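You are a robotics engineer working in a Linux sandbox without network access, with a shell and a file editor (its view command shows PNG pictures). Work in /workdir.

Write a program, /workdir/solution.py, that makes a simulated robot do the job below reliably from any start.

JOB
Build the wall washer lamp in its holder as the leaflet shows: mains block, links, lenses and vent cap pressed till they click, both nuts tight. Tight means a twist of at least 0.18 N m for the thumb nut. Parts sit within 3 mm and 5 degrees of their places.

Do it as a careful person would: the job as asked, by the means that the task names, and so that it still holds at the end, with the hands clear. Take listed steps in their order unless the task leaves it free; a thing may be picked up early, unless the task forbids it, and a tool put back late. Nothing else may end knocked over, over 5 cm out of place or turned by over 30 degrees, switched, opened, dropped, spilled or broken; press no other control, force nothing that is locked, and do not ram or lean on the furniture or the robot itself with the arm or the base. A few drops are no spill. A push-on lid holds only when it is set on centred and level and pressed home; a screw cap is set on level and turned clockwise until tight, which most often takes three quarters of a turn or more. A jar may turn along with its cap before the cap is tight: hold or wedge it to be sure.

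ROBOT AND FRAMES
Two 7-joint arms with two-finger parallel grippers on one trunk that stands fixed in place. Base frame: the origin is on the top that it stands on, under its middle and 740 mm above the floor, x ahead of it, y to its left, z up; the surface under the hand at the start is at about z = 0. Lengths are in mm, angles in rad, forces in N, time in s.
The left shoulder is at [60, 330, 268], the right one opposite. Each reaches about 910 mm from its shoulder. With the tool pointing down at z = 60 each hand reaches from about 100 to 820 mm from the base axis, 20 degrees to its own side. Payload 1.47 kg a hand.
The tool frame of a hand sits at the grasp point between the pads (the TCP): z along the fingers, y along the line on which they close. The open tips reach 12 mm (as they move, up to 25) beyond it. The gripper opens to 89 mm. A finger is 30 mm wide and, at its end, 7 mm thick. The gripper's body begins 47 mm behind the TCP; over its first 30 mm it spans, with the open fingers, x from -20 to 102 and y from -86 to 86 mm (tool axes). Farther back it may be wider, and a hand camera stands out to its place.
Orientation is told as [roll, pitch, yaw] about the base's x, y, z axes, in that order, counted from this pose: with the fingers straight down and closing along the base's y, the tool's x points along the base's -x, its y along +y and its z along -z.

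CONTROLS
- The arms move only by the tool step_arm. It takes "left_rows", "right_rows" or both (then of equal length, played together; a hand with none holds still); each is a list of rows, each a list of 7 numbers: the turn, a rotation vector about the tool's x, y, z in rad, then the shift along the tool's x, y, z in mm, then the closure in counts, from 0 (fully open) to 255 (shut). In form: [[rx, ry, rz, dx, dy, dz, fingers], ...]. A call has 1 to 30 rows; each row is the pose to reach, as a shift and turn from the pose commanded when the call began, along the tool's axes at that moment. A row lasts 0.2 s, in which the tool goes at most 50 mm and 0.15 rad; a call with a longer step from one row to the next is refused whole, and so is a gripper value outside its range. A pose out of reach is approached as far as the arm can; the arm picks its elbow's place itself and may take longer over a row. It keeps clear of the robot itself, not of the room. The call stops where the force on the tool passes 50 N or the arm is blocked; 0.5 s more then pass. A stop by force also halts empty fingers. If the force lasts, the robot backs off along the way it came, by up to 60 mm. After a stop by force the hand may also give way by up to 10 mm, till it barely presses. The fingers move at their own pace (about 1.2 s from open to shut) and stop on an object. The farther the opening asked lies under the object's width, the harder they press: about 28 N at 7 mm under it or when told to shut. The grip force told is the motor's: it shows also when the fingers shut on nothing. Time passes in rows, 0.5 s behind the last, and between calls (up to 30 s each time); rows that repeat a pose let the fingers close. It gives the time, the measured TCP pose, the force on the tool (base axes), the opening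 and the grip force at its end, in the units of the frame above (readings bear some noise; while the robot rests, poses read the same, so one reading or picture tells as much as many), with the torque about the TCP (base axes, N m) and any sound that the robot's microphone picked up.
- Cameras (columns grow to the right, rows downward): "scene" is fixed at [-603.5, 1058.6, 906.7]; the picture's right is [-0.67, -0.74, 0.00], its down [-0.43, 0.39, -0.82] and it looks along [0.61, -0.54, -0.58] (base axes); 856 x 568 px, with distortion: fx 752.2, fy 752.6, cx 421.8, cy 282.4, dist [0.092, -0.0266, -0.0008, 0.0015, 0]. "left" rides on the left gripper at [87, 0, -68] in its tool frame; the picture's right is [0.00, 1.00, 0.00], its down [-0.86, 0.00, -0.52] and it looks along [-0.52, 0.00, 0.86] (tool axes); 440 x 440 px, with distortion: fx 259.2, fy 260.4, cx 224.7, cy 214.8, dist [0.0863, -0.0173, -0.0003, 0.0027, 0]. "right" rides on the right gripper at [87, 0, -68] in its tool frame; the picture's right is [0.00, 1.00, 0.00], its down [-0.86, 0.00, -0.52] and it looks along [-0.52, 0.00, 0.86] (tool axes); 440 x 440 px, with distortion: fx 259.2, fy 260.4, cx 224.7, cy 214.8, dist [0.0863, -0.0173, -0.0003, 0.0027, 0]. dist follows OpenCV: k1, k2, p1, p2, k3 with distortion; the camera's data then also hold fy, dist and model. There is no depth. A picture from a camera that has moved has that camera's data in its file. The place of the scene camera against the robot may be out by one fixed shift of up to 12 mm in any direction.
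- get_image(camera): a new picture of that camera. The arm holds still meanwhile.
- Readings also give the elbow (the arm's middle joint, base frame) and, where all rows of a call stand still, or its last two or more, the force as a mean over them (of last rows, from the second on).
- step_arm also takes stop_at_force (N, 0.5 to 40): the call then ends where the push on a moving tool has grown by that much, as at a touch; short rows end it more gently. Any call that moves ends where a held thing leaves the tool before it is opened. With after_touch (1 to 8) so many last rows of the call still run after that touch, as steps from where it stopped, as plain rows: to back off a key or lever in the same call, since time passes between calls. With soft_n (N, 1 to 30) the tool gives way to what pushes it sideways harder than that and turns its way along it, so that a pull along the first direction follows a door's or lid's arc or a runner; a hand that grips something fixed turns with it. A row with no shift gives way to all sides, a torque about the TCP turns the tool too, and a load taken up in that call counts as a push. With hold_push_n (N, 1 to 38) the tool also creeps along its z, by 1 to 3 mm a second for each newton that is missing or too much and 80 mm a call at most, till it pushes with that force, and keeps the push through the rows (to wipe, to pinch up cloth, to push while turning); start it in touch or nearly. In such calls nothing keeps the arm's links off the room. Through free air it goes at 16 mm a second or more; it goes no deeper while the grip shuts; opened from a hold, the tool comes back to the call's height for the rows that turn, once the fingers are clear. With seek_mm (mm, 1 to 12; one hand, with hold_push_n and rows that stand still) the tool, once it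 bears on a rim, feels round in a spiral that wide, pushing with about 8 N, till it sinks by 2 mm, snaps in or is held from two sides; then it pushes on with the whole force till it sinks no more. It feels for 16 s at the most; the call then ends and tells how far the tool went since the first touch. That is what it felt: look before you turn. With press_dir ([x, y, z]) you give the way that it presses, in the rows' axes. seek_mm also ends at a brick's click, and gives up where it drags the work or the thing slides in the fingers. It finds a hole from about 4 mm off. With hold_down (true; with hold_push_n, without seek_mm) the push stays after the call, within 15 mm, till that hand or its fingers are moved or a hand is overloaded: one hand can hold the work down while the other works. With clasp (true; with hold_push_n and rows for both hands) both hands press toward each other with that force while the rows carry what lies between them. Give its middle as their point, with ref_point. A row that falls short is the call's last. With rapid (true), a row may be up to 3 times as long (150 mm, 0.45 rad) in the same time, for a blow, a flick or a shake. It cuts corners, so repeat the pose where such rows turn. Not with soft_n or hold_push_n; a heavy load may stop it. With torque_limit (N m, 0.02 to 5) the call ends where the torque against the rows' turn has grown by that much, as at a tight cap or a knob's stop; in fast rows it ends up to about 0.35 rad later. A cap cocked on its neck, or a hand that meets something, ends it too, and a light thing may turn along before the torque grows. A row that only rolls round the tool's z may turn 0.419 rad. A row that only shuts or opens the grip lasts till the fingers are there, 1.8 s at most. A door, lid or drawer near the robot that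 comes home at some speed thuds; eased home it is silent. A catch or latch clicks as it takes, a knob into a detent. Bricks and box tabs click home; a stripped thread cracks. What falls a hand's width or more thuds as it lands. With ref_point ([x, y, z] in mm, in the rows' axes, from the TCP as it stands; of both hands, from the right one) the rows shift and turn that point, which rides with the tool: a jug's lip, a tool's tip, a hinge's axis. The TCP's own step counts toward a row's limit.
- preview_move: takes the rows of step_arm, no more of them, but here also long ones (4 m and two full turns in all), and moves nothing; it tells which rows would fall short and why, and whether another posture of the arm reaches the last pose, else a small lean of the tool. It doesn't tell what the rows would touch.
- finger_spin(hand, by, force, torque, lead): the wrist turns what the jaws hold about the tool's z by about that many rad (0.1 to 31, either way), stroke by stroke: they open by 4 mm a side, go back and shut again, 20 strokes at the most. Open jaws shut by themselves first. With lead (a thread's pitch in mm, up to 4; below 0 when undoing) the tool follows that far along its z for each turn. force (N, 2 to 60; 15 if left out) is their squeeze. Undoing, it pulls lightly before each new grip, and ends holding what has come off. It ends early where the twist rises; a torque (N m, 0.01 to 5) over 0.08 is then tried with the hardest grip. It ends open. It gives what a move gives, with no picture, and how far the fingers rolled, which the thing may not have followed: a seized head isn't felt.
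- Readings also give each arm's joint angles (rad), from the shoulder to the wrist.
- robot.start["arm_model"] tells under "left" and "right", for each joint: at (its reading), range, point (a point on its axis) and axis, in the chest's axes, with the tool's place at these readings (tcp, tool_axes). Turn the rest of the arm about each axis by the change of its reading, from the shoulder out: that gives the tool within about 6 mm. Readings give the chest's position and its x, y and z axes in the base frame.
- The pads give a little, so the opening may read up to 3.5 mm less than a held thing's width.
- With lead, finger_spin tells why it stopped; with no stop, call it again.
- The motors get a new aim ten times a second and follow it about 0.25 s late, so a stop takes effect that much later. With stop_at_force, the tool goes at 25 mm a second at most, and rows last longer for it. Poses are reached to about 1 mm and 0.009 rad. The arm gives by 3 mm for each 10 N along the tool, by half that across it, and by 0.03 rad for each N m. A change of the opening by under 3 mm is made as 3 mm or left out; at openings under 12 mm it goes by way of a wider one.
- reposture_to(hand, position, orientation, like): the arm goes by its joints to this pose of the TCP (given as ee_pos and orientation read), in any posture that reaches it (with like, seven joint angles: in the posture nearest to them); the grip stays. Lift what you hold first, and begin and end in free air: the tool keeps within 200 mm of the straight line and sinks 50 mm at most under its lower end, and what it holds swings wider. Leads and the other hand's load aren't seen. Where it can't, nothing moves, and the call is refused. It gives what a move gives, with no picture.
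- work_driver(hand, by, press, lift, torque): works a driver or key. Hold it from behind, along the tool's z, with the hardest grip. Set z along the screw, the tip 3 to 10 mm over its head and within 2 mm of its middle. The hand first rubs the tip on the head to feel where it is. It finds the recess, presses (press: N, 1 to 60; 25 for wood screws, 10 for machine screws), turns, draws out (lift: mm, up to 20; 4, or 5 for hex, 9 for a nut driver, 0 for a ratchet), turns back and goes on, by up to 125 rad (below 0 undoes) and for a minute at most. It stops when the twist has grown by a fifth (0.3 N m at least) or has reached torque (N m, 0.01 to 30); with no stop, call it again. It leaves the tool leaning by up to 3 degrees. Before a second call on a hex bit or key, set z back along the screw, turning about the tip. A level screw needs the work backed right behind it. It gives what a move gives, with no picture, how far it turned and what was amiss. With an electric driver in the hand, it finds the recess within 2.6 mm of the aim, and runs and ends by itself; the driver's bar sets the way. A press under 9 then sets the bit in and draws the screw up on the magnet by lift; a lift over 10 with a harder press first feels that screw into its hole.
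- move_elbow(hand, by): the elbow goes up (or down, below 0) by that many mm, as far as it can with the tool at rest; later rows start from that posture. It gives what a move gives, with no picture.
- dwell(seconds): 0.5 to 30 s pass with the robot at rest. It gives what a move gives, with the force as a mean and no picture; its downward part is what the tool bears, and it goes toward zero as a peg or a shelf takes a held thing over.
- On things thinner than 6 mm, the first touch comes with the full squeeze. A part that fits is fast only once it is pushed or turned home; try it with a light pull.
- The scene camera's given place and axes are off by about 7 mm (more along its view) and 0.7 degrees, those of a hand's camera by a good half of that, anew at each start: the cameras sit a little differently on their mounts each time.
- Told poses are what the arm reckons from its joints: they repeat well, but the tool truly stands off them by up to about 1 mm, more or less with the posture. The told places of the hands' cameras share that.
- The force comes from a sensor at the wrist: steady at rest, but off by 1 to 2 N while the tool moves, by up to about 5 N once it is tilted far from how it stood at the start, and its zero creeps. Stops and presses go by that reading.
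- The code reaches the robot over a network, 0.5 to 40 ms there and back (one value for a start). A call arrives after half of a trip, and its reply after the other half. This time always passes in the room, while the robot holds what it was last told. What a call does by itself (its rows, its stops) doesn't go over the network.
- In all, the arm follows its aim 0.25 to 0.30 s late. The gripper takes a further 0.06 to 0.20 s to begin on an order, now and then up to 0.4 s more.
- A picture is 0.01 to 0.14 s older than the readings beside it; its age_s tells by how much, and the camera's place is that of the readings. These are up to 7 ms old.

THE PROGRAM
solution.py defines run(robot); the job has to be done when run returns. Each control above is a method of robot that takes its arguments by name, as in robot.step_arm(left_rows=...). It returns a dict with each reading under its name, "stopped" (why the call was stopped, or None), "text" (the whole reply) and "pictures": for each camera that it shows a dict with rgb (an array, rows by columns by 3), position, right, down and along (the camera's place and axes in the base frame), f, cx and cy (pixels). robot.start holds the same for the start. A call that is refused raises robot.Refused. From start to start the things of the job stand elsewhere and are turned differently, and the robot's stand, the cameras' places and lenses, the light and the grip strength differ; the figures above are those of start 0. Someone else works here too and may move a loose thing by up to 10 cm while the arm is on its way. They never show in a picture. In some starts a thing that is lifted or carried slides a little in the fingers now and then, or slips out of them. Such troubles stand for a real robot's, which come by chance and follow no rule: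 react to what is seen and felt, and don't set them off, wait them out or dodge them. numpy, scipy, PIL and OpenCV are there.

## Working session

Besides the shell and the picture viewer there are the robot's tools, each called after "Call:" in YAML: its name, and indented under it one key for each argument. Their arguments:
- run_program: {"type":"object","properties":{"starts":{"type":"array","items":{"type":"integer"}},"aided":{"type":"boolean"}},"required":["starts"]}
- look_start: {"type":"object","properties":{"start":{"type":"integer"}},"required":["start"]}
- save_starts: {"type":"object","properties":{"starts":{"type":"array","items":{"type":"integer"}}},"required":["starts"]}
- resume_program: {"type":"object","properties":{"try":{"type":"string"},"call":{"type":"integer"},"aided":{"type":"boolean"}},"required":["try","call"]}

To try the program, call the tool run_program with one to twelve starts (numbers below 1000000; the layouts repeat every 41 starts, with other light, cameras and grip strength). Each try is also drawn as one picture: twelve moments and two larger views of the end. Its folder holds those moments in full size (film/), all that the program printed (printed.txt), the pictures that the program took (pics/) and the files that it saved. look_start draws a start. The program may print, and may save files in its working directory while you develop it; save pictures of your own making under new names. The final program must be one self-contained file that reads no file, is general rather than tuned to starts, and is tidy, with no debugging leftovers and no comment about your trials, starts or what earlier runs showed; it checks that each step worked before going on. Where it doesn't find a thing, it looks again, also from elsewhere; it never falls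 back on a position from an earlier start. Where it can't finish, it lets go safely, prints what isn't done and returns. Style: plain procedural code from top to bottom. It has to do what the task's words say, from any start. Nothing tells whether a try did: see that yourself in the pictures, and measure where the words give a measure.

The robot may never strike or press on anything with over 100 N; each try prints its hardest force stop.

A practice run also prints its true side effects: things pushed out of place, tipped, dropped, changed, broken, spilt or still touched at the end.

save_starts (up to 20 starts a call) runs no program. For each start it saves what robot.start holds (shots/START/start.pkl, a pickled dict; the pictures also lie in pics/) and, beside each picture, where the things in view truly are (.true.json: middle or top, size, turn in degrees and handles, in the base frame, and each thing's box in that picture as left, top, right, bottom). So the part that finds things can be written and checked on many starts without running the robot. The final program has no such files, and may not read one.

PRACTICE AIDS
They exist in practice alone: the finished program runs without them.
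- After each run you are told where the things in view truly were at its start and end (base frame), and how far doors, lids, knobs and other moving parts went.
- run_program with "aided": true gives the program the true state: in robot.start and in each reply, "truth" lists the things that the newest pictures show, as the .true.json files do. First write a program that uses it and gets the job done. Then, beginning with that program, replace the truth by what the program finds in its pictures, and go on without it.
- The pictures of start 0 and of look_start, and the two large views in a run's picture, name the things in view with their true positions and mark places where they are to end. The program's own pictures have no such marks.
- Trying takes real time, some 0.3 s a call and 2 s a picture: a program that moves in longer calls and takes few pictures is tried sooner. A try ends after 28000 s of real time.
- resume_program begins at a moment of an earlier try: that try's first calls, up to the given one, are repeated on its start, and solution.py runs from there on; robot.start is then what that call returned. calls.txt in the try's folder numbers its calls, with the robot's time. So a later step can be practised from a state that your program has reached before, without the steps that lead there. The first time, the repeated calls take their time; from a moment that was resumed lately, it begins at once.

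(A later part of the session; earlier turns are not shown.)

```bash
cd /workdir && ls && wc -l src/* && cat build.sh
```

```text
allpos.py
bench_survey.py
build.sh
cal0.py
cal1.py
cal5.npy
dev.py
ed.py
exp1.py
exp2.py
exp3.py
exp4.py
exp5.py
exp6.py
geo.py
hov.py
ik.py
kin0.py
lab.py
lamps.pkl
mast.py
mont.py
mos.py
off.py
pics
pr.py
runs
shots
side.py
sol.py
solution.py
src
start0
stats.py
summ.py
t1.py
t10.py
t11.py
t2.py
t3.py
t4.py
t5.py
t6.py
t7.py
t8.py
t9.py
v
vt.py
xlib.py
  133 src/1_base.py
  293 src/2_vision.py
  101 src/3_room.py
  288 src/4_arm.py
  221 src/5_find.py
  198 src/6_look.py
  344 src/7_pick.py
  245 src/8_build.py
 1823 total
#!/bin/bash
# ./build.sh            dev build      ./build.sh resume STATE.pkl      ./build.sh final
cd /workdir
if [ "$1" = final ]; then
  cat src/*.py | sed -e '/if not dev_resume(bench):/{n;s/^    //}' | grep -v '#dev$' > solution.py
else
  cat src/*.py dev.py > solution.py
  if [ "$1" = resume ]; then echo "RESUME = '/workdir/$2'" >> solution.py; python3 -c "import pickle;print('call',pickle.load(open('$2','rb'))[0])"; else echo "RESUME = None" >> solution.py; fi
  cp solution.py sol.py
fi
python3 -c "import ast;ast.parse(open('solution.py').read())"
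```

```bash
cd /workdir && cat src/1_base.py src/2_vision.py
```

```text
"""Builds the wall washer lamp in its holder, in the order of the leaflet.

The hand cameras survey the bench and are calibrated on the coloured dots of
the lamp's base. Each part is then measured from close by, picked up, set on
its seat by touch, pressed or screwed home, and checked.

Poses are 4 x 4 matrices in the base frame (mm, rad). A part's frame lies at
the middle of its underside, with x along the lamp once it is built in. A
hand's frame lies at the TCP, with z up the wrist and x toward the camera. The
lamp's frame lies on the bench under the green dot, with x toward the blue dot.
"""
from functools import lru_cache
from itertools import chain, islice, product
from types import SimpleNamespace as Record

import cv2
import numpy as np
from scipy import ndimage
from scipy.optimize import least_squares
from scipy.spatial.transform import Rotation

PI = np.pi


class Failed(Exception):
    """A step did not work."""


# ---------------------------------------------------------------- geometry

def wrap(angle):
    return (angle + PI) % (2 * PI) - PI


def frame(x=0.0, y=0.0, z=0.0, heading=0.0, tilt=0.0, roll=0.0):
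    """The pose that is rolled about x, tilted about y, turned about z and then shifted."""
    (ch, ct, cr), (sh, st, sr) = np.cos([heading, tilt, roll]), np.sin([heading, tilt, roll])
    return np.array([[ch * ct, ch * st * sr - sh * cr, ch * st * cr + sh * sr, x],
                     [sh * ct, sh * st * sr + ch * cr, sh * st * cr - ch * sr, y],
                     [-st, ct * sr, ct * cr, z],
                     [0, 0, 0, 1]])


def inverse(pose):
    return np.linalg.inv(pose)


def place(pose, points):
    return np.asarray(points, float) @ pose[:3, :3].T + pose[:3, 3]


def heading_of(pose):
    return np.arctan2(pose[1, 0], pose[0, 0])


def lean_of(pose):
    return np.arccos(np.clip(pose[2, 2], -1, 1))


def shifted(pose, x=0.0, y=0.0, z=0.0):
    return frame(x, y, z) @ pose


def distance(a, b):
    return np.linalg.norm(a[:2, 3] - b[:2, 3])


def disc(radius, z, x=0.0, y=0.0, count=32):
    angle = np.arange(count) * 2 * PI / count
    return np.c_[x + radius * np.cos(angle), y + radius * np.sin(angle), np.full(count, z)]


def oblong(length, width, z, x=0.0, y=0.0):
    return np.array([[1, 1, 0], [-1, 1, 0], [-1, -1, 0], [1, -1, 0]]) * [length / 2, width / 2, 0] + [x, y, z]


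def prism(outline, *levels):
    """A convex body from (size ..., z) levels of a disc or an oblong."""
    return np.vstack([outline(*level) for level in levels])


# ---------------------------------------------------------------- the lamp and its parts

PLATE, STUD_TOP, LAMP_MIDDLE = 24.0, 83.0, -43.0
DOTS = {"red": -62.0, "green": 0.0, "blue": 62.0}
STUDS = (-191.0, 105.0)
WINDOWS = [x - LAMP_MIDDLE for x in DOTS.values()]


def shape(colour, bodies, marks=(), under=(), turns=1, tipped=()):
    """Convex bodies, outlines on the top and on the underside, how many turns about z look alike
    (0: all), and the tilts and rolls in degrees at which the shape can rest besides upright."""
    points = np.vstack(bodies)
    rests = [frame(0, 0, 0, 0, *np.radians(angles)) for angles in tipped]
    rests = [shifted(rest, *-place(rest, points).mean(0)[:2], -place(rest, points)[:, 2].min()) for rest in rests]
    return Record(colour=colour, bodies=bodies, marks=[*marks, *(mark[::-1] for mark in under)], turns=turns, points=points,
                  rests=[frame()] + rests, height=points[:, 2].max(), radius=np.hypot(*points[:, :2].T).max())


BOX_RESTS, ROUND_RESTS = [(0, 180), (0, 90), (-90, 0)], [(180, 0), (90, 0)]


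def module_shape(colour):
    holes = [[disc(2.4, z, -18, 15), disc(2.4, z, 18, -15)] for z in (9, 0)]
    return shape(colour, [prism(oblong, (50, 42, 0), (50, 42, 9)), prism(disc, (10, 9), (10, 12), (8, 14))],
                 [disc(5.5, 14)] + holes[0], holes[1], 2, BOX_RESTS)


SHAPES = {
    "driver": shape("pale", [prism(oblong, (41, 40, 0, -4), (41, 40, 20.5, -4), (38, 37, 22, -4)),
                             prism(oblong, (8, 40, 0, 20.5), (8, 40, 9, 20.5))],
                    [oblong(6, 12, 9, 21)], [], 1, BOX_RESTS + [(0, -90)]),
    "mains block": shape("orange", [prism(oblong, (16, 36, 0), (16, 36, 17), (14, 34, 18))],
                         [disc(3, 18, 0, y) for y in (-11, 0, 11)], [disc(2.4, 0, 0, y) for y in (-11, 11)], 2, BOX_RESTS),
    "red module": module_shape("red"),
    "green module": module_shape("green"),
    "blue module": module_shape("blue"),
    "link": shape("yellow", [prism(oblong, (20, 16, 0), (20, 16, 13.2), (18.4, 14.4, 14))],
                  [oblong(4, 9, 14)], [oblong(4, 9, 0)], 2, BOX_RESTS),
    "reflector": shape("dark", [prism(disc, (19, 0), (19, 19.5), (18.5, 20))], [disc(16, 20)], [disc(11.7, 0)], 0, ROUND_RESTS),
    "lens": shape("pale", [prism(disc, (19, 4), (19, 12)), prism(disc, (14.5, 0), (14.5, 4)),
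                           prism(disc, (13, 12), (9, 14.4), (3, 16))], [], [], 0, ROUND_RESTS),
    "nut": shape("pale", [prism(disc, (12.7, 6), (12.7, 18)), prism(disc, (8, 0), (8, 6))],
                 [disc(4.1, 18)], [disc(8, 0)], 0, ROUND_RESTS + [(52, 0)]),
    "vent cap": shape("pale", [prism(disc, (11, 0), (11, 13), (8, 16))], [], [disc(5.6, 0)], 0, ROUND_RESTS),
    "cover": shape("plain", [prism(oblong, (320.5, 58, 0), (320.5, 58, 41.4)), prism(disc, (5, 41.4, -90), (5, 50.5, -90))],
                   [disc(15.4, 41.4, x) for x in WINDOWS] + [disc(4.2, 41.4, x) for x in (-148, 148)]),
    "pins": shape(None, [disc(1.8, 7, 0, y) for y in (-11, 11)]),
    "dot": shape(None, [disc(7.7, 0)]),
    "post": shape(None, [prism(oblong, (10, 16, 0), (10, 16, 9))]),
    "stud": shape(None, [disc(4, 0)]),
    "spigot": shape(None, [disc(5, 0)], [disc(2.45, 0)]),
}


# ---------------------------------------------------------------- pictures

def make_view(picture, mount):
    """A picture with its camera, whose told place is corrected by the mount's shift and turn."""
    told = np.eye(4)
    told[:3] = np.column_stack([picture[key] for key in ("right", "down", "along", "position")])
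    view = Record(rgb=np.asarray(picture["rgb"], np.float32), told=told, colours=None,
                  focal=np.array([picture["f"], picture.get("fy", picture["f"])]),
                  centre=np.array([picture["cx"], picture["cy"]]),
                  dist=np.array(picture.get("dist", np.zeros(5)), float))
    view.pose = told @ frame(*mount)
    return view


def project(view, points):
    local = (np.asarray(points, float) - view.pose[:3, 3]) @ view.pose[:3, :3]
    depth = np.maximum(local[..., 2], 1e-3)
    x, y = np.clip(local[..., 0] / depth, -1.3, 1.3), np.clip(local[..., 1] / depth, -1.3, 1.3)
    k1, k2, p1, p2, k3 = view.dist
    r2 = x * x + y * y
    gain = 1 + r2 * (k1 + r2 * (k2 + r2 * k3))
    bent = np.stack([x * gain + 2 * p1 * x * y + p2 * (r2 + 2 * x * x),
                     y * gain + p1 * (r2 + 2 * y * y) + 2 * p2 * x * y], -1)
    return bent * view.focal + view.centre


def on_level(view, points, z):
    """Where the camera's lines of sight through the points meet the level z."""
    eye = view.pose[:3, 3]
    return eye + (points - eye) * ((z - eye[2]) / (points[..., 2] - eye[2]))[..., None]


def sample(image, pixels):
    pixels = np.asarray(pixels, np.float32)
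    grid = pixels if pixels.ndim == 3 else pixels[None]
    values = cv2.remap(image, grid[..., 0], grid[..., 1], cv2.INTER_LINEAR, borderMode=cv2.BORDER_REPLICATE)
    return values if pixels.ndim == 3 else values[0]


def in_picture(view, pixels, margin=2):
    return ((pixels >= margin) & (pixels <= np.array(view.rgb.shape[1::-1]) - 1 - margin)).all(-1)


def clear_of_gripper(x, y):
    """Whether a line of sight misses the lower edge and corners of the picture, which the gripper takes up."""
    return y < np.where(abs(x) > 0.36, 0.19, 0.68)


def in_clear_sight(view, pixels):
    return in_picture(view, pixels) & clear_of_gripper(*np.moveaxis((pixels - view.centre) / view.focal, -1, 0))


def ramp(value, low, high):
    return np.clip((value - low) / (high - low), 0, 1)


def colour_maps(view):
    """For each colour name, how much each pixel has that colour (0 to 1)."""
    if view.colours is None:
        hue, saturation, value = cv2.split(cv2.cvtColor(cv2.GaussianBlur(view.rgb, (0, 0), 0.7), cv2.COLOR_RGB2HSV))
        greenish = (abs(hue - 160) < 25) & (saturation > 0.3) & (value > 20)
        mat = [np.median(channel[greenish]) if greenish.mean() > 0.02 else usual
               for channel, usual in ((hue, 160), (saturation, 0.6), (value, 80))]

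        def band(low, high):
            off = abs((hue - (low + high) / 2 + 180) % 360 - 180) - (high - low) / 2
            return ramp(off, 3, -3) * ramp(saturation, 0.25, 0.4) * ramp(value, 12, 28)

        grey = ramp(saturation / mat[1], 0.62, 0.42)
        view.colours = {
            "red": band(-25, 10), "orange": band(11, 33), "yellow": band(34, 70), "blue": band(200, 245),
            "green": band(95, mat[0] - 15) * ramp(value / mat[2], 0.4, 0.7),
            "mat": ramp(abs(hue - mat[0]), 22, 14) * (1 - grey),
            "dark": np.maximum(grey, ramp(value / mat[2], 0.55, 0.35)),
            "plain": grey, "pale": grey * ramp(value / mat[2], 0.55, 0.95), "value": value / mat[2], "saturation": saturation}
    return view.colours


def level_grid(centre, half, step, z):
    """Points of the level z around a centre; columns run along x, rows along y."""
    ticks = np.arange(-int(half / step), int(half / step) + 1) * step
    x, y = np.meshgrid(centre[0] + ticks, centre[1] + ticks)
    return np.dstack([x, y, np.full(x.shape, z)])


def fill_hull(image, points, value=1):
    hull = cv2.convexHull(np.round(np.asarray(points) * 16).astype(np.int32))
    cv2.fillConvexPoly(image, hull, value, shift=4)


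# ---------------------------------------------------------------- fitting shapes to pictures

def along_outline(view, corners, spacing=1.5):
    """Points along a closed outline, about a spacing apart in the picture, with their normals there."""
    pixels = project(view, corners)
    sides = np.roll(pixels, -1, 0) - pixels
    lengths = np.maximum(np.linalg.norm(sides, axis=1), 1e-6)
    ends = np.cumsum(lengths)
    count = int(np.clip(ends[-1] / spacing, 8, 260))
    at = (np.arange(count) + 0.5) * ends[-1] / count
    side = np.searchsorted(ends, at)
    part = 1 - (ends[side] - at) / lengths[side]
    points = corners[side] + (np.roll(corners, -1, 0) - corners)[side] * part[:, None]
    return points, sides[side][:, ::-1] * [1, -1] / lengths[side][:, None]


def marks_in_sight(view, form, pose):
    marks = [place(pose, mark) for mark in form.marks]
    ways = [(view.pose[:3, 3] - mark[0], np.cross(mark[1] - mark[0], mark[2] - mark[1])) for mark in marks]
    return [mark for mark, (sight, outward) in zip(marks, ways)
            if sight @ outward > 0.3 * np.linalg.norm(sight) * np.linalg.norm(outward)]


def model_edges(view, form, pose):
    """The edges that a shape shows in a view: points in its own frame, normals, and which are marks."""
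    bodies = [place(pose, body) for body in form.bodies]
    pixels = [project(view, body).astype(np.float32) for body in bodies]
    edges = []
    for body, own in zip(bodies, pixels):
        points, normals = along_outline(view, body[cv2.convexHull(own, returnPoints=False)[:, 0]])
        free = np.ones(len(points), bool)
        for other in pixels:
            if other is not own:
                hull = cv2.convexHull(other)
                free &= [cv2.pointPolygonTest(hull, tuple(pixel), True) < -0.2 for pixel in project(view, points)]
        edges.append((points[free], normals[free], np.zeros(free.sum(), bool)))
    for mark in marks_in_sight(view, form, pose):
        points, normals = along_outline(view, mark, 1.0)
        edges.append((points, normals, np.ones(len(points), bool)))
    points, normals, marks = (np.concatenate(column) for column in zip(*edges))
    seen = in_picture(view, project(view, points), 4)
    return place(inverse(pose), points[seen]), normals[seen], marks[seen]


def edge_offsets(view, pixels, normals, reach):
    """How far along each normal the nearest strong edge lies, and how distinct it is (0 to 1)."""
    steps = np.arange(-reach - 1, reach + 1.01, 0.5)
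    line = pixels[:, None] + normals[:, None] * steps[:, None]
    side = (normals[:, ::-1] * [1, -1])[:, None]
    profile = sum(sample(view.rgb, line + side * k) for k in (-1, 0, 1)) / 3
    slope = np.linalg.norm(profile[:, 2:] - profile[:, :-2], axis=2)
    before, middle, after = slope[:, :-2], slope[:, 1:-1], slope[:, 2:]
    peak = (middle >= before) & (middle > after)
    merit = peak * np.sqrt(middle) * np.exp(-0.6 * (steps[2:-2] / reach) ** 2)
    best = np.arange(len(pixels)), merit.argmax(1)
    bend = np.minimum(before[best] - 2 * middle[best] + after[best], -1e-3)
    offsets = steps[2:-2][best[1]] + np.clip(0.25 * (before[best] - after[best]) / bend, -0.5, 0.5)
    level = np.linalg.norm(profile[:, 2:-2][best], axis=1)
    return offsets, peak[best] * ramp(middle[best] / (level + 70), 0.025, 0.075)


def fit_edges(view, form, pose, free, reaches=(4, 3, 2, 1.5, 1.5)):
    """Moves a pose along the free ones of (x, y, z, heading) till the shape's edges meet the picture's, whose
    outline may be swollen or shrunk by glare. Returns the pose and the shares of outline and marks that are met."""
    units = np.diag([1, 1, 1, 0.02])[list(free)]
    outline = marks = 0.0
    for reach in reaches:
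        points, normals, is_mark = model_edges(view, form, pose)
        if len(points) < 8:
            return pose, 0.0, 0.0
        pivot = frame(*place(pose, [0, 0, form.height / 2]))
        local = inverse(pivot) @ pose
        pixels = project(view, place(pose, points))
        offsets, distinct = edge_offsets(view, pixels, normals, reach)
        slopes = np.column_stack([((project(view, place(pivot @ frame(*unit) @ local, points)) - pixels)
                                   * normals).sum(1) for unit in units])
        step, glare = np.zeros(len(units)), 0.0
        for width in (reach, reach / 2, reach / 3, reach / 3):
            weights = distinct / (1 + ((offsets - glare * ~is_mark - slopes @ step) / width) ** 2) ** 2
            step = np.linalg.solve(slopes.T * weights @ slopes + 0.2 * np.eye(len(units)),
                                   slopes.T * weights @ (offsets - glare * ~is_mark))
            glare = np.clip((weights * ~is_mark) @ (offsets - slopes @ step) / (weights @ ~is_mark + 2), -0.8, 0.8)
        pose = pivot @ frame(*(step @ units)) @ local
        met = distinct * ramp(abs(offsets - glare * ~is_mark - slopes @ step), 1.4, 0.7)
        outline = met[~is_mark].mean() if (~is_mark).any() else met.mean()
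        marks = met[is_mark].mean() if is_mark.any() else outline
    return pose, outline, marks


def pixel_size(view, point):
    return np.linalg.norm(point - view.pose[:3, 3]) / view.focal[0]


def colour_matches(view, form, guess, reach, headings):
    """For each heading, the pose near the guess at which the shape covers most of its colour and is
    rimmed by least of it: a list of (merit, pose)."""
    step = max(0.7, 0.8 * pixel_size(view, guess[:3, 3]), form.radius / 90)
    middle = place(guess, [0, 0, form.height / 2])
    rim = int(round(max(4 / step, 3)))
    half = int((form.radius * 1.25 + form.height) / step) + rim
    grid = level_grid(middle, reach + half * step, step, middle[2])
    pixels = project(view, grid)
    colour = sample(colour_maps(view)[form.colour], pixels) * in_picture(view, pixels, 0)
    matches = []
    for heading in headings:
        pose = frame(*middle, heading) @ frame(*-middle) @ guess
        inside = np.zeros((2 * half + 1,) * 2, np.uint8)
        for body in form.bodies:
            fill_hull(inside, (on_level(view, place(pose, body), middle[2]) - middle)[:, :2] / step + half)
        around = cv2.dilate(inside, cv2.getStructuringElement(cv2.MORPH_ELLIPSE, (2 * rim + 1,) * 2)) - inside
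        for mark in marks_in_sight(view, form, pose):
            fill_hull(inside, (on_level(view, mark, middle[2]) - middle)[:, :2] / step + half, 0)
        kernel = (inside / inside.sum() - 0.7 * around / max(around.sum(), 1)).astype(np.float32)
        response = cv2.matchTemplate(colour.astype(np.float32), kernel, cv2.TM_CCORR)
        _, merit, _, (column, row) = cv2.minMaxLoc(response)
        matches.append((merit, shifted(pose, *(grid[row + half, column + half] - middle))))
    return matches


def mean_at(view, name, pose, points):
    return float(sample(colour_maps(view)[name], project(view, place(pose, points))).mean())


def shade(view, pose, inner, outer, name="value"):
    """How a colour map at the inner points of a part compares with that at the outer ones."""
    return mean_at(view, name, pose, inner) / max(mean_at(view, name, pose, outer), 0.01)


def likeness(view, kind, pose):
    """Whether an upright part shows what tells this kind, so turned, from things of its size and colour (0 to 1)."""
    if kind == "driver":
        pad = sample(view.rgb, project(view, place(pose, oblong(1, 5, 9, 22)))).mean(0)
        return ramp((pad[0] - pad[2]) / (pad.max() + 20), -0.05, 0.15)
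    if kind == "link":
        return ramp(shade(view, pose, oblong(0.5, 5, 14), oblong(12, 5, 14)), 0.95, 0.7)
    if kind == "nut":
        return ramp(shade(view, pose, disc(1.5, 18), disc(8, 18)), 0.95, 0.7)
    if kind == "vent cap":
        return ramp(shade(view, pose, disc(1.5, 16), disc(7.5, 16)), 0.7, 0.95)
    if kind == "lens":
        return ramp(mean_at(view, "value", pose, np.vstack([disc(4, 15), disc(16, 12)])), 1.3, 1.8)
    if kind == "reflector":
        return ramp(mean_at(view, "value", pose, disc(17.8, 20)), 1.5, 1.1)
    if kind.endswith("module"):
        return ramp(mean_at(view, "plain", pose, disc(7.8, 14)), 0.05, 0.4)
    return 1.0


def shows_top(view, kind, pose):
    """Whether, seen from close by, a part in this upright pose shows its top and not its underside (0 to 1)."""
    if kind == "mains block":
        return ramp(mean_at(view, "pale", pose, np.vstack([disc(1.8, 18, 0, y, 8) for y in (-11, 0, 11)])), 0.1, 0.4)
    if kind == "link":
        strips, rim = (np.vstack([oblong(length, width, 14) for length in (12, 13, 14)]) for width in (7, 13.2))
        return ramp(shade(view, pose, strips, rim, "saturation"), 0.98, 0.93)
    if kind == "reflector":
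        return ramp(shade(view, pose, disc(15.5, 20), disc(11, 20)), 0.7, 1.4)
    if kind == "lens":
        return ramp(shade(view, pose, np.vstack([disc(8, 15), disc(11, 13)]), disc(16.5, 12)), 0.985, 0.955)
    if kind == "nut":
        return ramp(mean_at(view, "plain", pose, disc(6.2, 18)), 0.3, 0.7)
    return likeness(view, kind, pose)


def locate(view, kind, guess, reach, headings=None):
    """Looks for a part that rests as in the guess, within reach of it. Returns (merit from 0 to 1, pose)."""
    form = SHAPES[kind]
    turns = form.turns if abs(guess[2, 2]) > 0.999 else 1
    if headings is None:
        headings = np.arange(0, 2 * PI / turns - 1e-6, min(PI / 18, 6 / form.radius)) if turns else np.zeros(1)
    matches = colour_matches(view, form, guess, reach, headings)
    best, tried = (0.0, guess), []
    for index in np.argsort([-merit for merit, _ in matches]):
        cover, pose = matches[index]
        turn = headings[index] * turns
        if cover < 0.2 or any(abs(wrap(turn - other)) < 0.8 * turns for other in tried):
            continue
        tried.append(turn)
        pose, outline, marks = fit_edges(view, form, pose, (0, 1, 3) if turns else (0, 1))
        merit = ramp(cover, 0.1, 0.7) * (marks + (0.4 if form.colour == "dark" else 0.7) * (outline - marks))
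        merit *= 0.5 + 0.5 * likeness(view, kind, pose) if guess[2, 2] > 0.999 else 1
        if merit > best[0]:
            best = merit, pose
    return best


def identify(view, kind, point, reach, expected=None):
    """Looks for a part that may rest on any face, favouring the pose that is expected. Returns (merit, pose)."""
    form, fits = SHAPES[kind], []
    guesses = [(frame(*point) @ rest, None, 1.0) for rest in form.rests]
    for guess, headings, favour in guesses + [(expected, np.linspace(-0.3, 0.3, 5), 1.12)] * (expected is not None):
        merit, pose = locate(view, kind, guess, reach, headings)
        if pose[2, 2] > 0.999:
            merit *= 0.6 + 0.4 * shows_top(view, kind, pose)
        elif pose[2, 2] < -0.999:
            merit *= 1 - 0.4 * shows_top(view, kind, pose @ frame(0, 0, form.height, roll=PI))
        else:
            merit *= 0.9
        fits.append((merit * favour, merit, pose))
    note("identify", kind, [(round(np.degrees(lean_of(pose))), merit) for _, merit, pose in fits])  #dev
    return max(fits, key=lambda fit: fit[0])[1:]
```

```bash
cd /workdir && cat src/3_room.py src/4_arm.py
```

```text
# ---------------------------------------------------------------- obstacles

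MAST_POLE = frame(z=95, tilt=-0.35)


def block(pose, length, width, height, rounding=0.0):
    """A box that stands on the pose, with its upright edges rounded."""
    half = np.array([length, width, height]) / 2
    return Record(centre=place(pose, [0, 0, half[2]]), axes=pose[:3, :3], half=half, rounding=rounding,
                  extent=abs(pose[:3, :3]) @ half)


def pillar(pose, radius, height):
    return block(pose, 2 * radius, 2 * radius, height, radius)


def shape_blocks(form, pose):
    blocks = []
    for body in form.bodies:
        low, high = body.min(0), body.max(0)
        foot = pose @ frame(*(low + high)[:2] / 2, low[2])
        blocks.append(block(foot, *(high - low), (high - low)[0] / 2 if len(body) > 16 else 0.0))
    return blocks


def robot_blocks(arms):
    """The foot, plate and leaning pole of the mast, and the arms' columns with their flanges and plugs."""
    blocks = [pillar(frame(), 52, 75), block(frame(-25, 0, 70), 192, 64, 32), pillar(MAST_POLE, 27, 700)]
    for arm in arms:
        foot = frame(*arm.shoulder[:2])
        blocks += [pillar(foot, 48, 330), pillar(foot, 63, 12), block(foot @ frame(-60), 90, 60, 60)]
    return blocks


def lamp_blocks(lamp):
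    return ([block(lamp @ frame(LAMP_MIDDLE), 356, 94, PLATE), block(lamp @ frame(LAMP_MIDDLE), 280, 42, PLATE + 18)]
            + [pillar(lamp @ frame(x), 7, STUD_TOP) for x in STUDS])


def lamp_surface(bench):
    """The lamp as far as it is built, without its small pins and ridges."""
    blocks = [block(bench.lamp @ frame(LAMP_MIDDLE), 356, 94, 10), block(bench.lamp @ frame(LAMP_MIDDLE), 328, 66, PLATE)]
    blocks += [pillar(bench.lamp @ frame(x), 5, STUD_TOP) for x in STUDS]
    return blocks + [piece for part in bench.built for piece in shape_blocks(SHAPES[part.kind], part.pose)]


def low_obstacles(bench, besides=None):
    """The lamp as far as it is built, and the loose parts."""
    blocks = [] if bench.lamp is None else lamp_blocks(bench.lamp)
    for part in bench.built + bench.loose:
        if part is not besides:
            blocks += shape_blocks(SHAPES[part.kind], part.pose)
    return blocks


def gap(obstacles, points, enough=30.0):
    """The least distance from the points to the obstacles, negative inside one."""
    least, low, high = enough, points.min(0), points.max(0)
    for obstacle in obstacles:
        near, far = obstacle.centre - obstacle.extent - least, obstacle.centre + obstacle.extent + least
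        if (far < low).any() or (near > high).any():
            continue
        close = points[((points > near) & (points < far)).all(1)]
        if len(close):
            out = abs((close - obstacle.centre) @ obstacle.axes) - obstacle.half
            flat = out[:, :2] + obstacle.rounding
            side = np.hypot(*np.maximum(flat, 0).T) + np.minimum(flat.max(1), 0) - obstacle.rounding
            apart = np.hypot(np.maximum(side, 0), np.maximum(out[:, 2], 0)) + np.minimum(np.maximum(side, out[:, 2]), 0)
            least = min(least, apart.min())
            if least < 0:
                break
    return least


def box_surface(x, y, z, spacing):
    """Points on the faces of the box that spans the three ranges."""
    ticks = [np.linspace(low, high, int(np.ceil((high - low) / spacing)) + 1) for low, high in (x, y, z)]
    points = np.stack(np.meshgrid(*ticks), -1).reshape(-1, 3)
    return points[(points == [x[0], y[0], z[0]]).any(1) | (points == [x[1], y[1], z[1]]).any(1)]


def tip_length(opening):
    """How far the fingertips reach beyond the TCP."""
    return np.interp(opening, [0, 19, 33, 44, 54, 68, 88.8], [24.7, 25.1, 24.7, 23.8, 22.3, 19.3, 12.2])


@lru_cache(maxsize=None)
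def hand_points(opening):
    """Points on the fingers, the gripper's body, the camera and the wrist, in the hand's frame."""
    half, tip = opening / 2, -tip_length(opening)
    finger = np.vstack([box_surface((-15, 15), (half, half + 7), (tip, tip + 10), 7),
                        box_surface((-15, 15), (half, half + 13), (tip + 10, 20), 10),
                        *(box_surface((-16, 16), (half, min(half + out, 86)), (z, z + 12), 16)
                          for out, z in ((24, 20), (40, 32), (54, 44), (54, 62)))])
    body = np.vstack([box_surface((-21, 37), (-54, 54), (47, 77), 19), box_surface((-37, 37), (-54, 54), (77, 120), 19),
                      box_surface((-60, -37), (-30, 30), (80, 120), 20), box_surface((76, 110), (-14, 14), (64, 98), 12),
                      box_surface((37, 110), (-20, 20), (98, 125), 20),
                      *(disc(48, z, count=16) for z in range(130, 300, 28))])
    return np.vstack([finger, finger * [1, -1, 1], body])


# ---------------------------------------------------------------- moving the arms

WIDE_OPEN, TRAVEL_HEIGHT = 88.8, 56.0
CAMERA_AHEAD, CAMERA_UP, CAMERA_TILT = 87.0, 68.0, 0.545
UPPER_ARM, FOREARM, WRIST_OFFSET, HAND_LENGTH = 297.7, 351.2, 76.0, 247.0
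TIGHTEST_FOLD, EASY_FOLD = 92.0, 138.0


def make_arm(bench, name, side):
    shoulder = np.add(bench.reply["chest position"], bench.reply["arm_model"][name]["point"][0])
    return Record(bench=bench, name=name, side=side, shoulder=shoulder, mount=np.zeros(6),
                  opening=WIDE_OPEN, held=None, parked=False, dead_ends=[])


def reading(arm, name):
    return np.float64(arm.bench.reply[f"{arm.name}_{name}"])


def hand_pose(arm):
    roll, pitch, yaw = reading(arm, "orientation")
    return frame(*reading(arm, "ee_pos"), yaw, pitch, roll) @ frame(heading=PI)


def angles_of(pose):
    return Rotation.from_matrix(pose[:3, :3]).as_euler("ZYX")


def polar(arm, pose):
    """A hand's pose as bearing and distance from its arm's column, height, wrist turn, tilt and roll."""
    x, y = pose[:2, 3] - arm.shoulder[:2]
    heading, tilt, roll = angles_of(pose)
    bearing = np.arctan2(y, x)
    return np.array([bearing, np.hypot(x, y), pose[2, 3], wrap(heading - bearing), tilt, roll])


def from_polar(arm, bearing, radius, z, turn=0.0, tilt=0.0, roll=0.0):
    x, y = arm.shoulder[:2] + radius * np.array([np.cos(bearing), np.sin(bearing)])
    return frame(x, y, z, bearing + turn, tilt, roll)


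def wrist_of(arm, pose):
    """From the shoulder to the wrist joint."""
    up = pose[:3, 2]
    top = pose[:3, 3] + HAND_LENGTH * up - arm.shoulder
    outward = top * [1, 1, 0] - up * (top[:2] @ up[:2])
    return top - WRIST_OFFSET * outward / np.linalg.norm(outward)


def reach_left(arm, pose, fold=TIGHTEST_FOLD):
    """About how many mm the arm has to spare in this pose; negative where it is out of reach, brings
    the wrist nearer to the shoulder than the fold, or comes too near the mast or a column."""
    wrist = wrist_of(arm, pose)
    span = np.linalg.norm(wrist)
    top, *tips = place(pose, [[0, 0, HAND_LENGTH], [0, 42, -12], [0, -42, -12]])
    column, other = arm.shoulder[:2], arm.shoulder[:2] * [1, -1]
    turn = wrap(heading_of(pose) - np.arctan2(*(pose[:2, 3] - column)[::-1]))
    line, posts = top[:2] - column, np.array([place(MAST_POLE, [0, 0, top[2] - 80])[:2], other]) - column
    apart = np.linalg.norm(posts - np.clip(posts @ line / (line @ line), 0, 1)[:, None] * line, axis=1) - [80, 195]
    feet = np.linalg.norm(np.array(tips)[:, None, :2] - [[0, 0], column, other], axis=2) - [71, 91, 150]
    return min(span - fold, 644 - span, np.hypot(*wrist[:2]) - 40, 150 * (2.45 - abs(turn)), *apart, 2 * feet.min())


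def easy_posture(arm, pose):
    """Joint angles near the pose with the elbow upright over the line to the hand."""
    wrist = wrist_of(arm, pose)
    span = np.linalg.norm(wrist)
    lift = np.arccos(np.clip((UPPER_ARM ** 2 + span ** 2 - FOREARM ** 2) / (2 * UPPER_ARM * span), -1, 1))
    bend = np.arccos(np.clip((span ** 2 - UPPER_ARM ** 2 - FOREARM ** 2) / (2 * UPPER_ARM * FOREARM), -1, 1))
    shoulder, elbow = np.arccos(wrist[2] / span) - lift - 0.177, bend + 0.4
    bearing, _, _, turn, _, _ = polar(arm, pose)
    return [-arm.side * bearing, shoulder, 0.0, elbow, 0.0, PI - shoulder - elbow, arm.side * turn]


def reposture(arm, pose):
    """Goes by the joints to a pose high above the bench. Returns whether the robot found a way."""
    orientation = angles_of(pose @ frame(heading=PI))[::-1]
    try:
        arm.bench.reply = arm.bench.robot.reposture_to(
            hand=arm.name, position=pose[:3, 3].tolist(), orientation=orientation.tolist(),
            like=[float(angle) for angle in easy_posture(arm, pose)])
    except arm.bench.robot.Refused:
        return False
    return True


def has_hold(arm):
    return abs(reading(arm, "grip_width") - arm.held.width) < 4.5


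def rows_to(arm, poses):
    closure = int(np.clip(round(255 * (1 - arm.opening / WIDE_OPEN)), 0, 255))
    steps = inverse(hand_pose(arm)) @ np.array(poses)
    turns = Rotation.from_matrix(steps[:, :3, :3]).as_rotvec()
    for before, turn in zip(turns, turns[1:]):
        if before @ turn < -2:
            turn *= 1 - 2 * PI / np.linalg.norm(turn)
    moves = np.c_[turns, steps[:, :3, 3]] * [1, -1, -1, 1, -1, -1]
    return {f"{arm.name}_rows": [move + [closure] for move in moves.tolist()]}


def can_follow(arm, poses):
    """Whether the robot itself expects the hand to get through these poses."""
    reply = arm.bench.robot.preview_move(**rows_to(arm, poses))
    if "fall short" in reply["text"]: note("preview", polar(arm, poses[-1]), reply["text"][-200:])  #dev
    return "fall short" not in reply["text"]


def play(arm, poses, **options):
    """Moves the hand through the poses, one row for each. Returns why it was stopped, if it was."""
    for first in range(0, len(poses), 22):
        reply = arm.bench.reply = arm.bench.robot.step_arm(**rows_to(arm, poses[first:first + 22]), **options)
        arm.bench.heard += " ".join(line for line in reply["text"].splitlines() if line.startswith("heard"))
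        if arm.held and not has_hold(arm):
            kind, arm.held, arm.bench.lost = arm.held.kind, None, hand_pose(arm)
            arm.bench.fallen.add(kind)
            note("DROP", kind, hand_pose(arm)[:3, 3], reading(arm, "grip_width"), reply["stopped"])  #dev
            raise Failed(f"the {kind} left the fingers")
        if reply["stopped"]:
            return reply["stopped"]
    return None


def set_opening(arm, opening):
    arm.opening = min(opening, WIDE_OPEN)
    play(arm, [hand_pose(arm)] * 2)


def turn_between(a, b):
    return np.arccos(np.clip((np.trace(a[:3, :3].T @ b[:3, :3]) - 1) / 2, -1, 1))


def arc(arm, start, end, bulge=0.0, stride=40.0):
    """Poses from start to end, a stride apart at most, that swing round the arm's column."""
    first, last = polar(arm, start), polar(arm, end)

    def at(parts):
        return [from_polar(arm, *(first + (last - first) * t + [0, bulge * np.sin(PI * t), 0, 0, 0, 0])) for t in parts]

    coarse = at(np.linspace(0, 1, 9))
    pace = max(max(np.linalg.norm(b[:3, 3] - a[:3, 3]) / stride, turn_between(a, b) / (0.13 * stride / 40))
               for a, b in zip(coarse, coarse[1:]))
    steps = np.r_[0.5, np.ones(int(8 * pace)), 0.5]
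    return at(np.cumsum(steps) / steps.sum())


def carried_points(arm):
    """Points on the hand and on what it holds, with the fingers anywhere on their way to the opening asked."""
    opening = reading(arm, "grip_width")
    if arm.held:
        hull = SHAPES[arm.held.kind].points
        return np.vstack([hand_points(round(opening)), place(arm.held.in_hand, box_surface(*zip(hull.min(0), hull.max(0)), 9))])
    openings = np.linspace(opening, arm.opening, int(np.ceil(abs(opening - arm.opening) / 30 - 0.1)) + 1)
    return np.vstack([hand_points(round(between)) for between in openings])


def is_free(bench, poses, points, room, besides=None):
    """Whether the points keep this much room from the bench and what lies on it, in all the poses."""
    cloud = np.vstack([place(pose, points) for pose in poses])
    return (cloud[:, 2].min() > room and gap(bench.tall, cloud, 1) > 0
            and gap(low_obstacles(bench, besides), cloud, room + 1) > room)


def at_least(pose, z):
    return shifted(pose, z=max(z - pose[2, 3], 0))


def drawn_back(pose):
    """A hand that leans toward its camera is drawn back along its fingers before it goes straight up."""
    return pose @ frame(z=55 * (angles_of(pose)[1] > 0.15))


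def free_ways(arm, goal):
    """Free ways to the goal, lowest first, as legs: back and up, round the column, down and in."""
    start, points = hand_pose(arm), carried_points(arm)
    out, back = drawn_back(start), drawn_back(goal)
    for level in min(out[2, 3], back[2, 3]) + np.r_[0:120:15, 120:390:45]:
        rise, fall = at_least(out, level), at_least(back, level)
        if gap(arm.bench.tall, place(fall, points), 1) < 0:
            return
        if min(place(pose, points)[:, 2].min() for pose in (rise, fall)) < TRAVEL_HEIGHT \
                or not is_free(arm.bench, [fall], points, 10):
            continue
        for bulge in (0, 70, -70, 140):
            poses = arc(arm, rise, fall, bulge, 18)
            if min(reach_left(arm, pose) for pose in poses) > min(reach_left(arm, rise), 0) - 4 \
                    and is_free(arm.bench, poses, points, 10):
                yield [(start, out, 0), (out, rise, 0), (rise, fall, bulge), (fall, back, 0), (back, goal, 0)]


def go(arm, goal, onward=()):
    """Takes a free way to the goal, if there is one after which the onward poses are in reach too."""
    for legs in islice(free_ways(arm, goal), 5):
        (_, out, _), (_, rise, _), swing, (fall, back, _), _ = legs
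        poses = arc(arm, *swing)
        if can_follow(arm, [out, rise] + poses[::len(poses) // 16 + 1] + [fall, back, goal, *onward]):
            break
    else:
        return False
    for start, end, bulge in legs:
        if np.linalg.norm(end[:3, 3] - start[:3, 3]) > 0.5 or turn_between(start, end) > 0.01:
            stopped = play(arm, arc(arm, start, end, bulge, 30 if arm.held else 42) + [end])
            if stopped or np.linalg.norm(hand_pose(arm)[:3, 3] - end[:3, 3]) > 6:
                raise Failed(f"the {arm.name} hand did not get through ({stopped})")
    return True


def straighten(arm, bearing):
    """Takes the hand high over the bench near this bearing, with the elbow over the line to it."""
    note("straighten", arm.name, reading(arm, "joint angles"))  #dev
    here, bearing = (arm.side * max(arm.side * angle, -1.1) for angle in (polar(arm, hand_pose(arm))[0], bearing))
    if not go(arm, from_polar(arm, here, 320, 330)):
        rise(arm, max(200 - hand_pose(arm)[2, 3], 1))
    for between in np.linspace(here, bearing, int(abs(bearing - here) / 1.3) + 2)[1:]:
        reposture(arm, from_polar(arm, between, 320, 330))


def parking_pose(arm):
    return from_polar(arm, arm.side * 1.15, 320, 330)


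def park(arm):
    if not arm.parked and (not go(arm, parking_pose(arm)) or abs(reading(arm, "joint angles")[2]) > 0.3):
        straighten(arm, arm.side * 1.15)
    arm.parked = True


def ruled_out(arm, pose):
    """Whether the arm has already failed to get to much the same pose."""
    return any(np.linalg.norm(pose[:3, 3] - other[:3, 3]) < 25 and turn_between(pose, other) < 0.2 for other in arm.dead_ends)


def reaches(arm, goal, *onward):
    """Takes the hand to the goal through free air, with the other arm out of the way. Returns whether it found a way."""
    for other in arm.bench.arms:
        if other is not arm:
            park(other)
    arm.parked = False
    bearing, radius = polar(arm, goal)[:2]
    askew = abs(reading(arm, "joint angles")[2]) + abs(bearing - polar(arm, hand_pose(arm))[0]) / 2
    if (radius > 240 or askew < 0.8 or arm.held) and go(arm, goal, onward):
        return True
    if askew > 0.3:
        straighten(arm, bearing)
        if go(arm, goal, onward):
            return True
    arm.dead_ends += [goal, *onward]
    return False


def travel(arm, goal, *onward):
    if not reaches(arm, goal, *onward):
        raise Failed(f"the {arm.name} hand has no free way")


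def settle(arm, goal, within=0.3, lever=40.0):
    """Corrects the hand's pose till it is off sideways by less than this, also at the lever's end."""
    for _ in range(5):
        pose = hand_pose(arm)
        tips = place(pose, [0, 0, -25]) - place(goal, [0, 0, -25])
        twist = lever * abs(wrap(heading_of(pose) - heading_of(goal)))
        if max(np.hypot(*tips[:2]), twist, abs(tips[2]) / 3, 25 * turn_between(pose, goal)) < within:
            return
        play(arm, [goal] * 2)


def height_over(arm, goal):
    return hand_pose(arm)[2, 3] - goal[2, 3]


def glide(arm, shift, force, stride):
    """Shifts the hand in a straight line, or till it touches something. Returns whether it did."""
    pose, count = hand_pose(arm), int(np.clip(np.ceil(np.linalg.norm(shift) / stride), 1, 22))
    return play(arm, [shifted(pose, *np.multiply(shift, k / count)) for k in range(1, count + 1)], stop_at_force=force) is not None


def lower(arm, depth, force=4.0, stride=1.0):
    return glide(arm, [0, 0, -depth], force, stride)


def rise(arm, height, stride=12.0):
    pose = hand_pose(arm)
    play(arm, [shifted(pose, z=step) for step in np.linspace(0, height, int(np.ceil(height / stride)) + 1)[1:]])


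def take_view(arm):
    return make_view(arm.bench.robot.get_image(camera=arm.name)["pictures"][arm.name], arm.mount)
```

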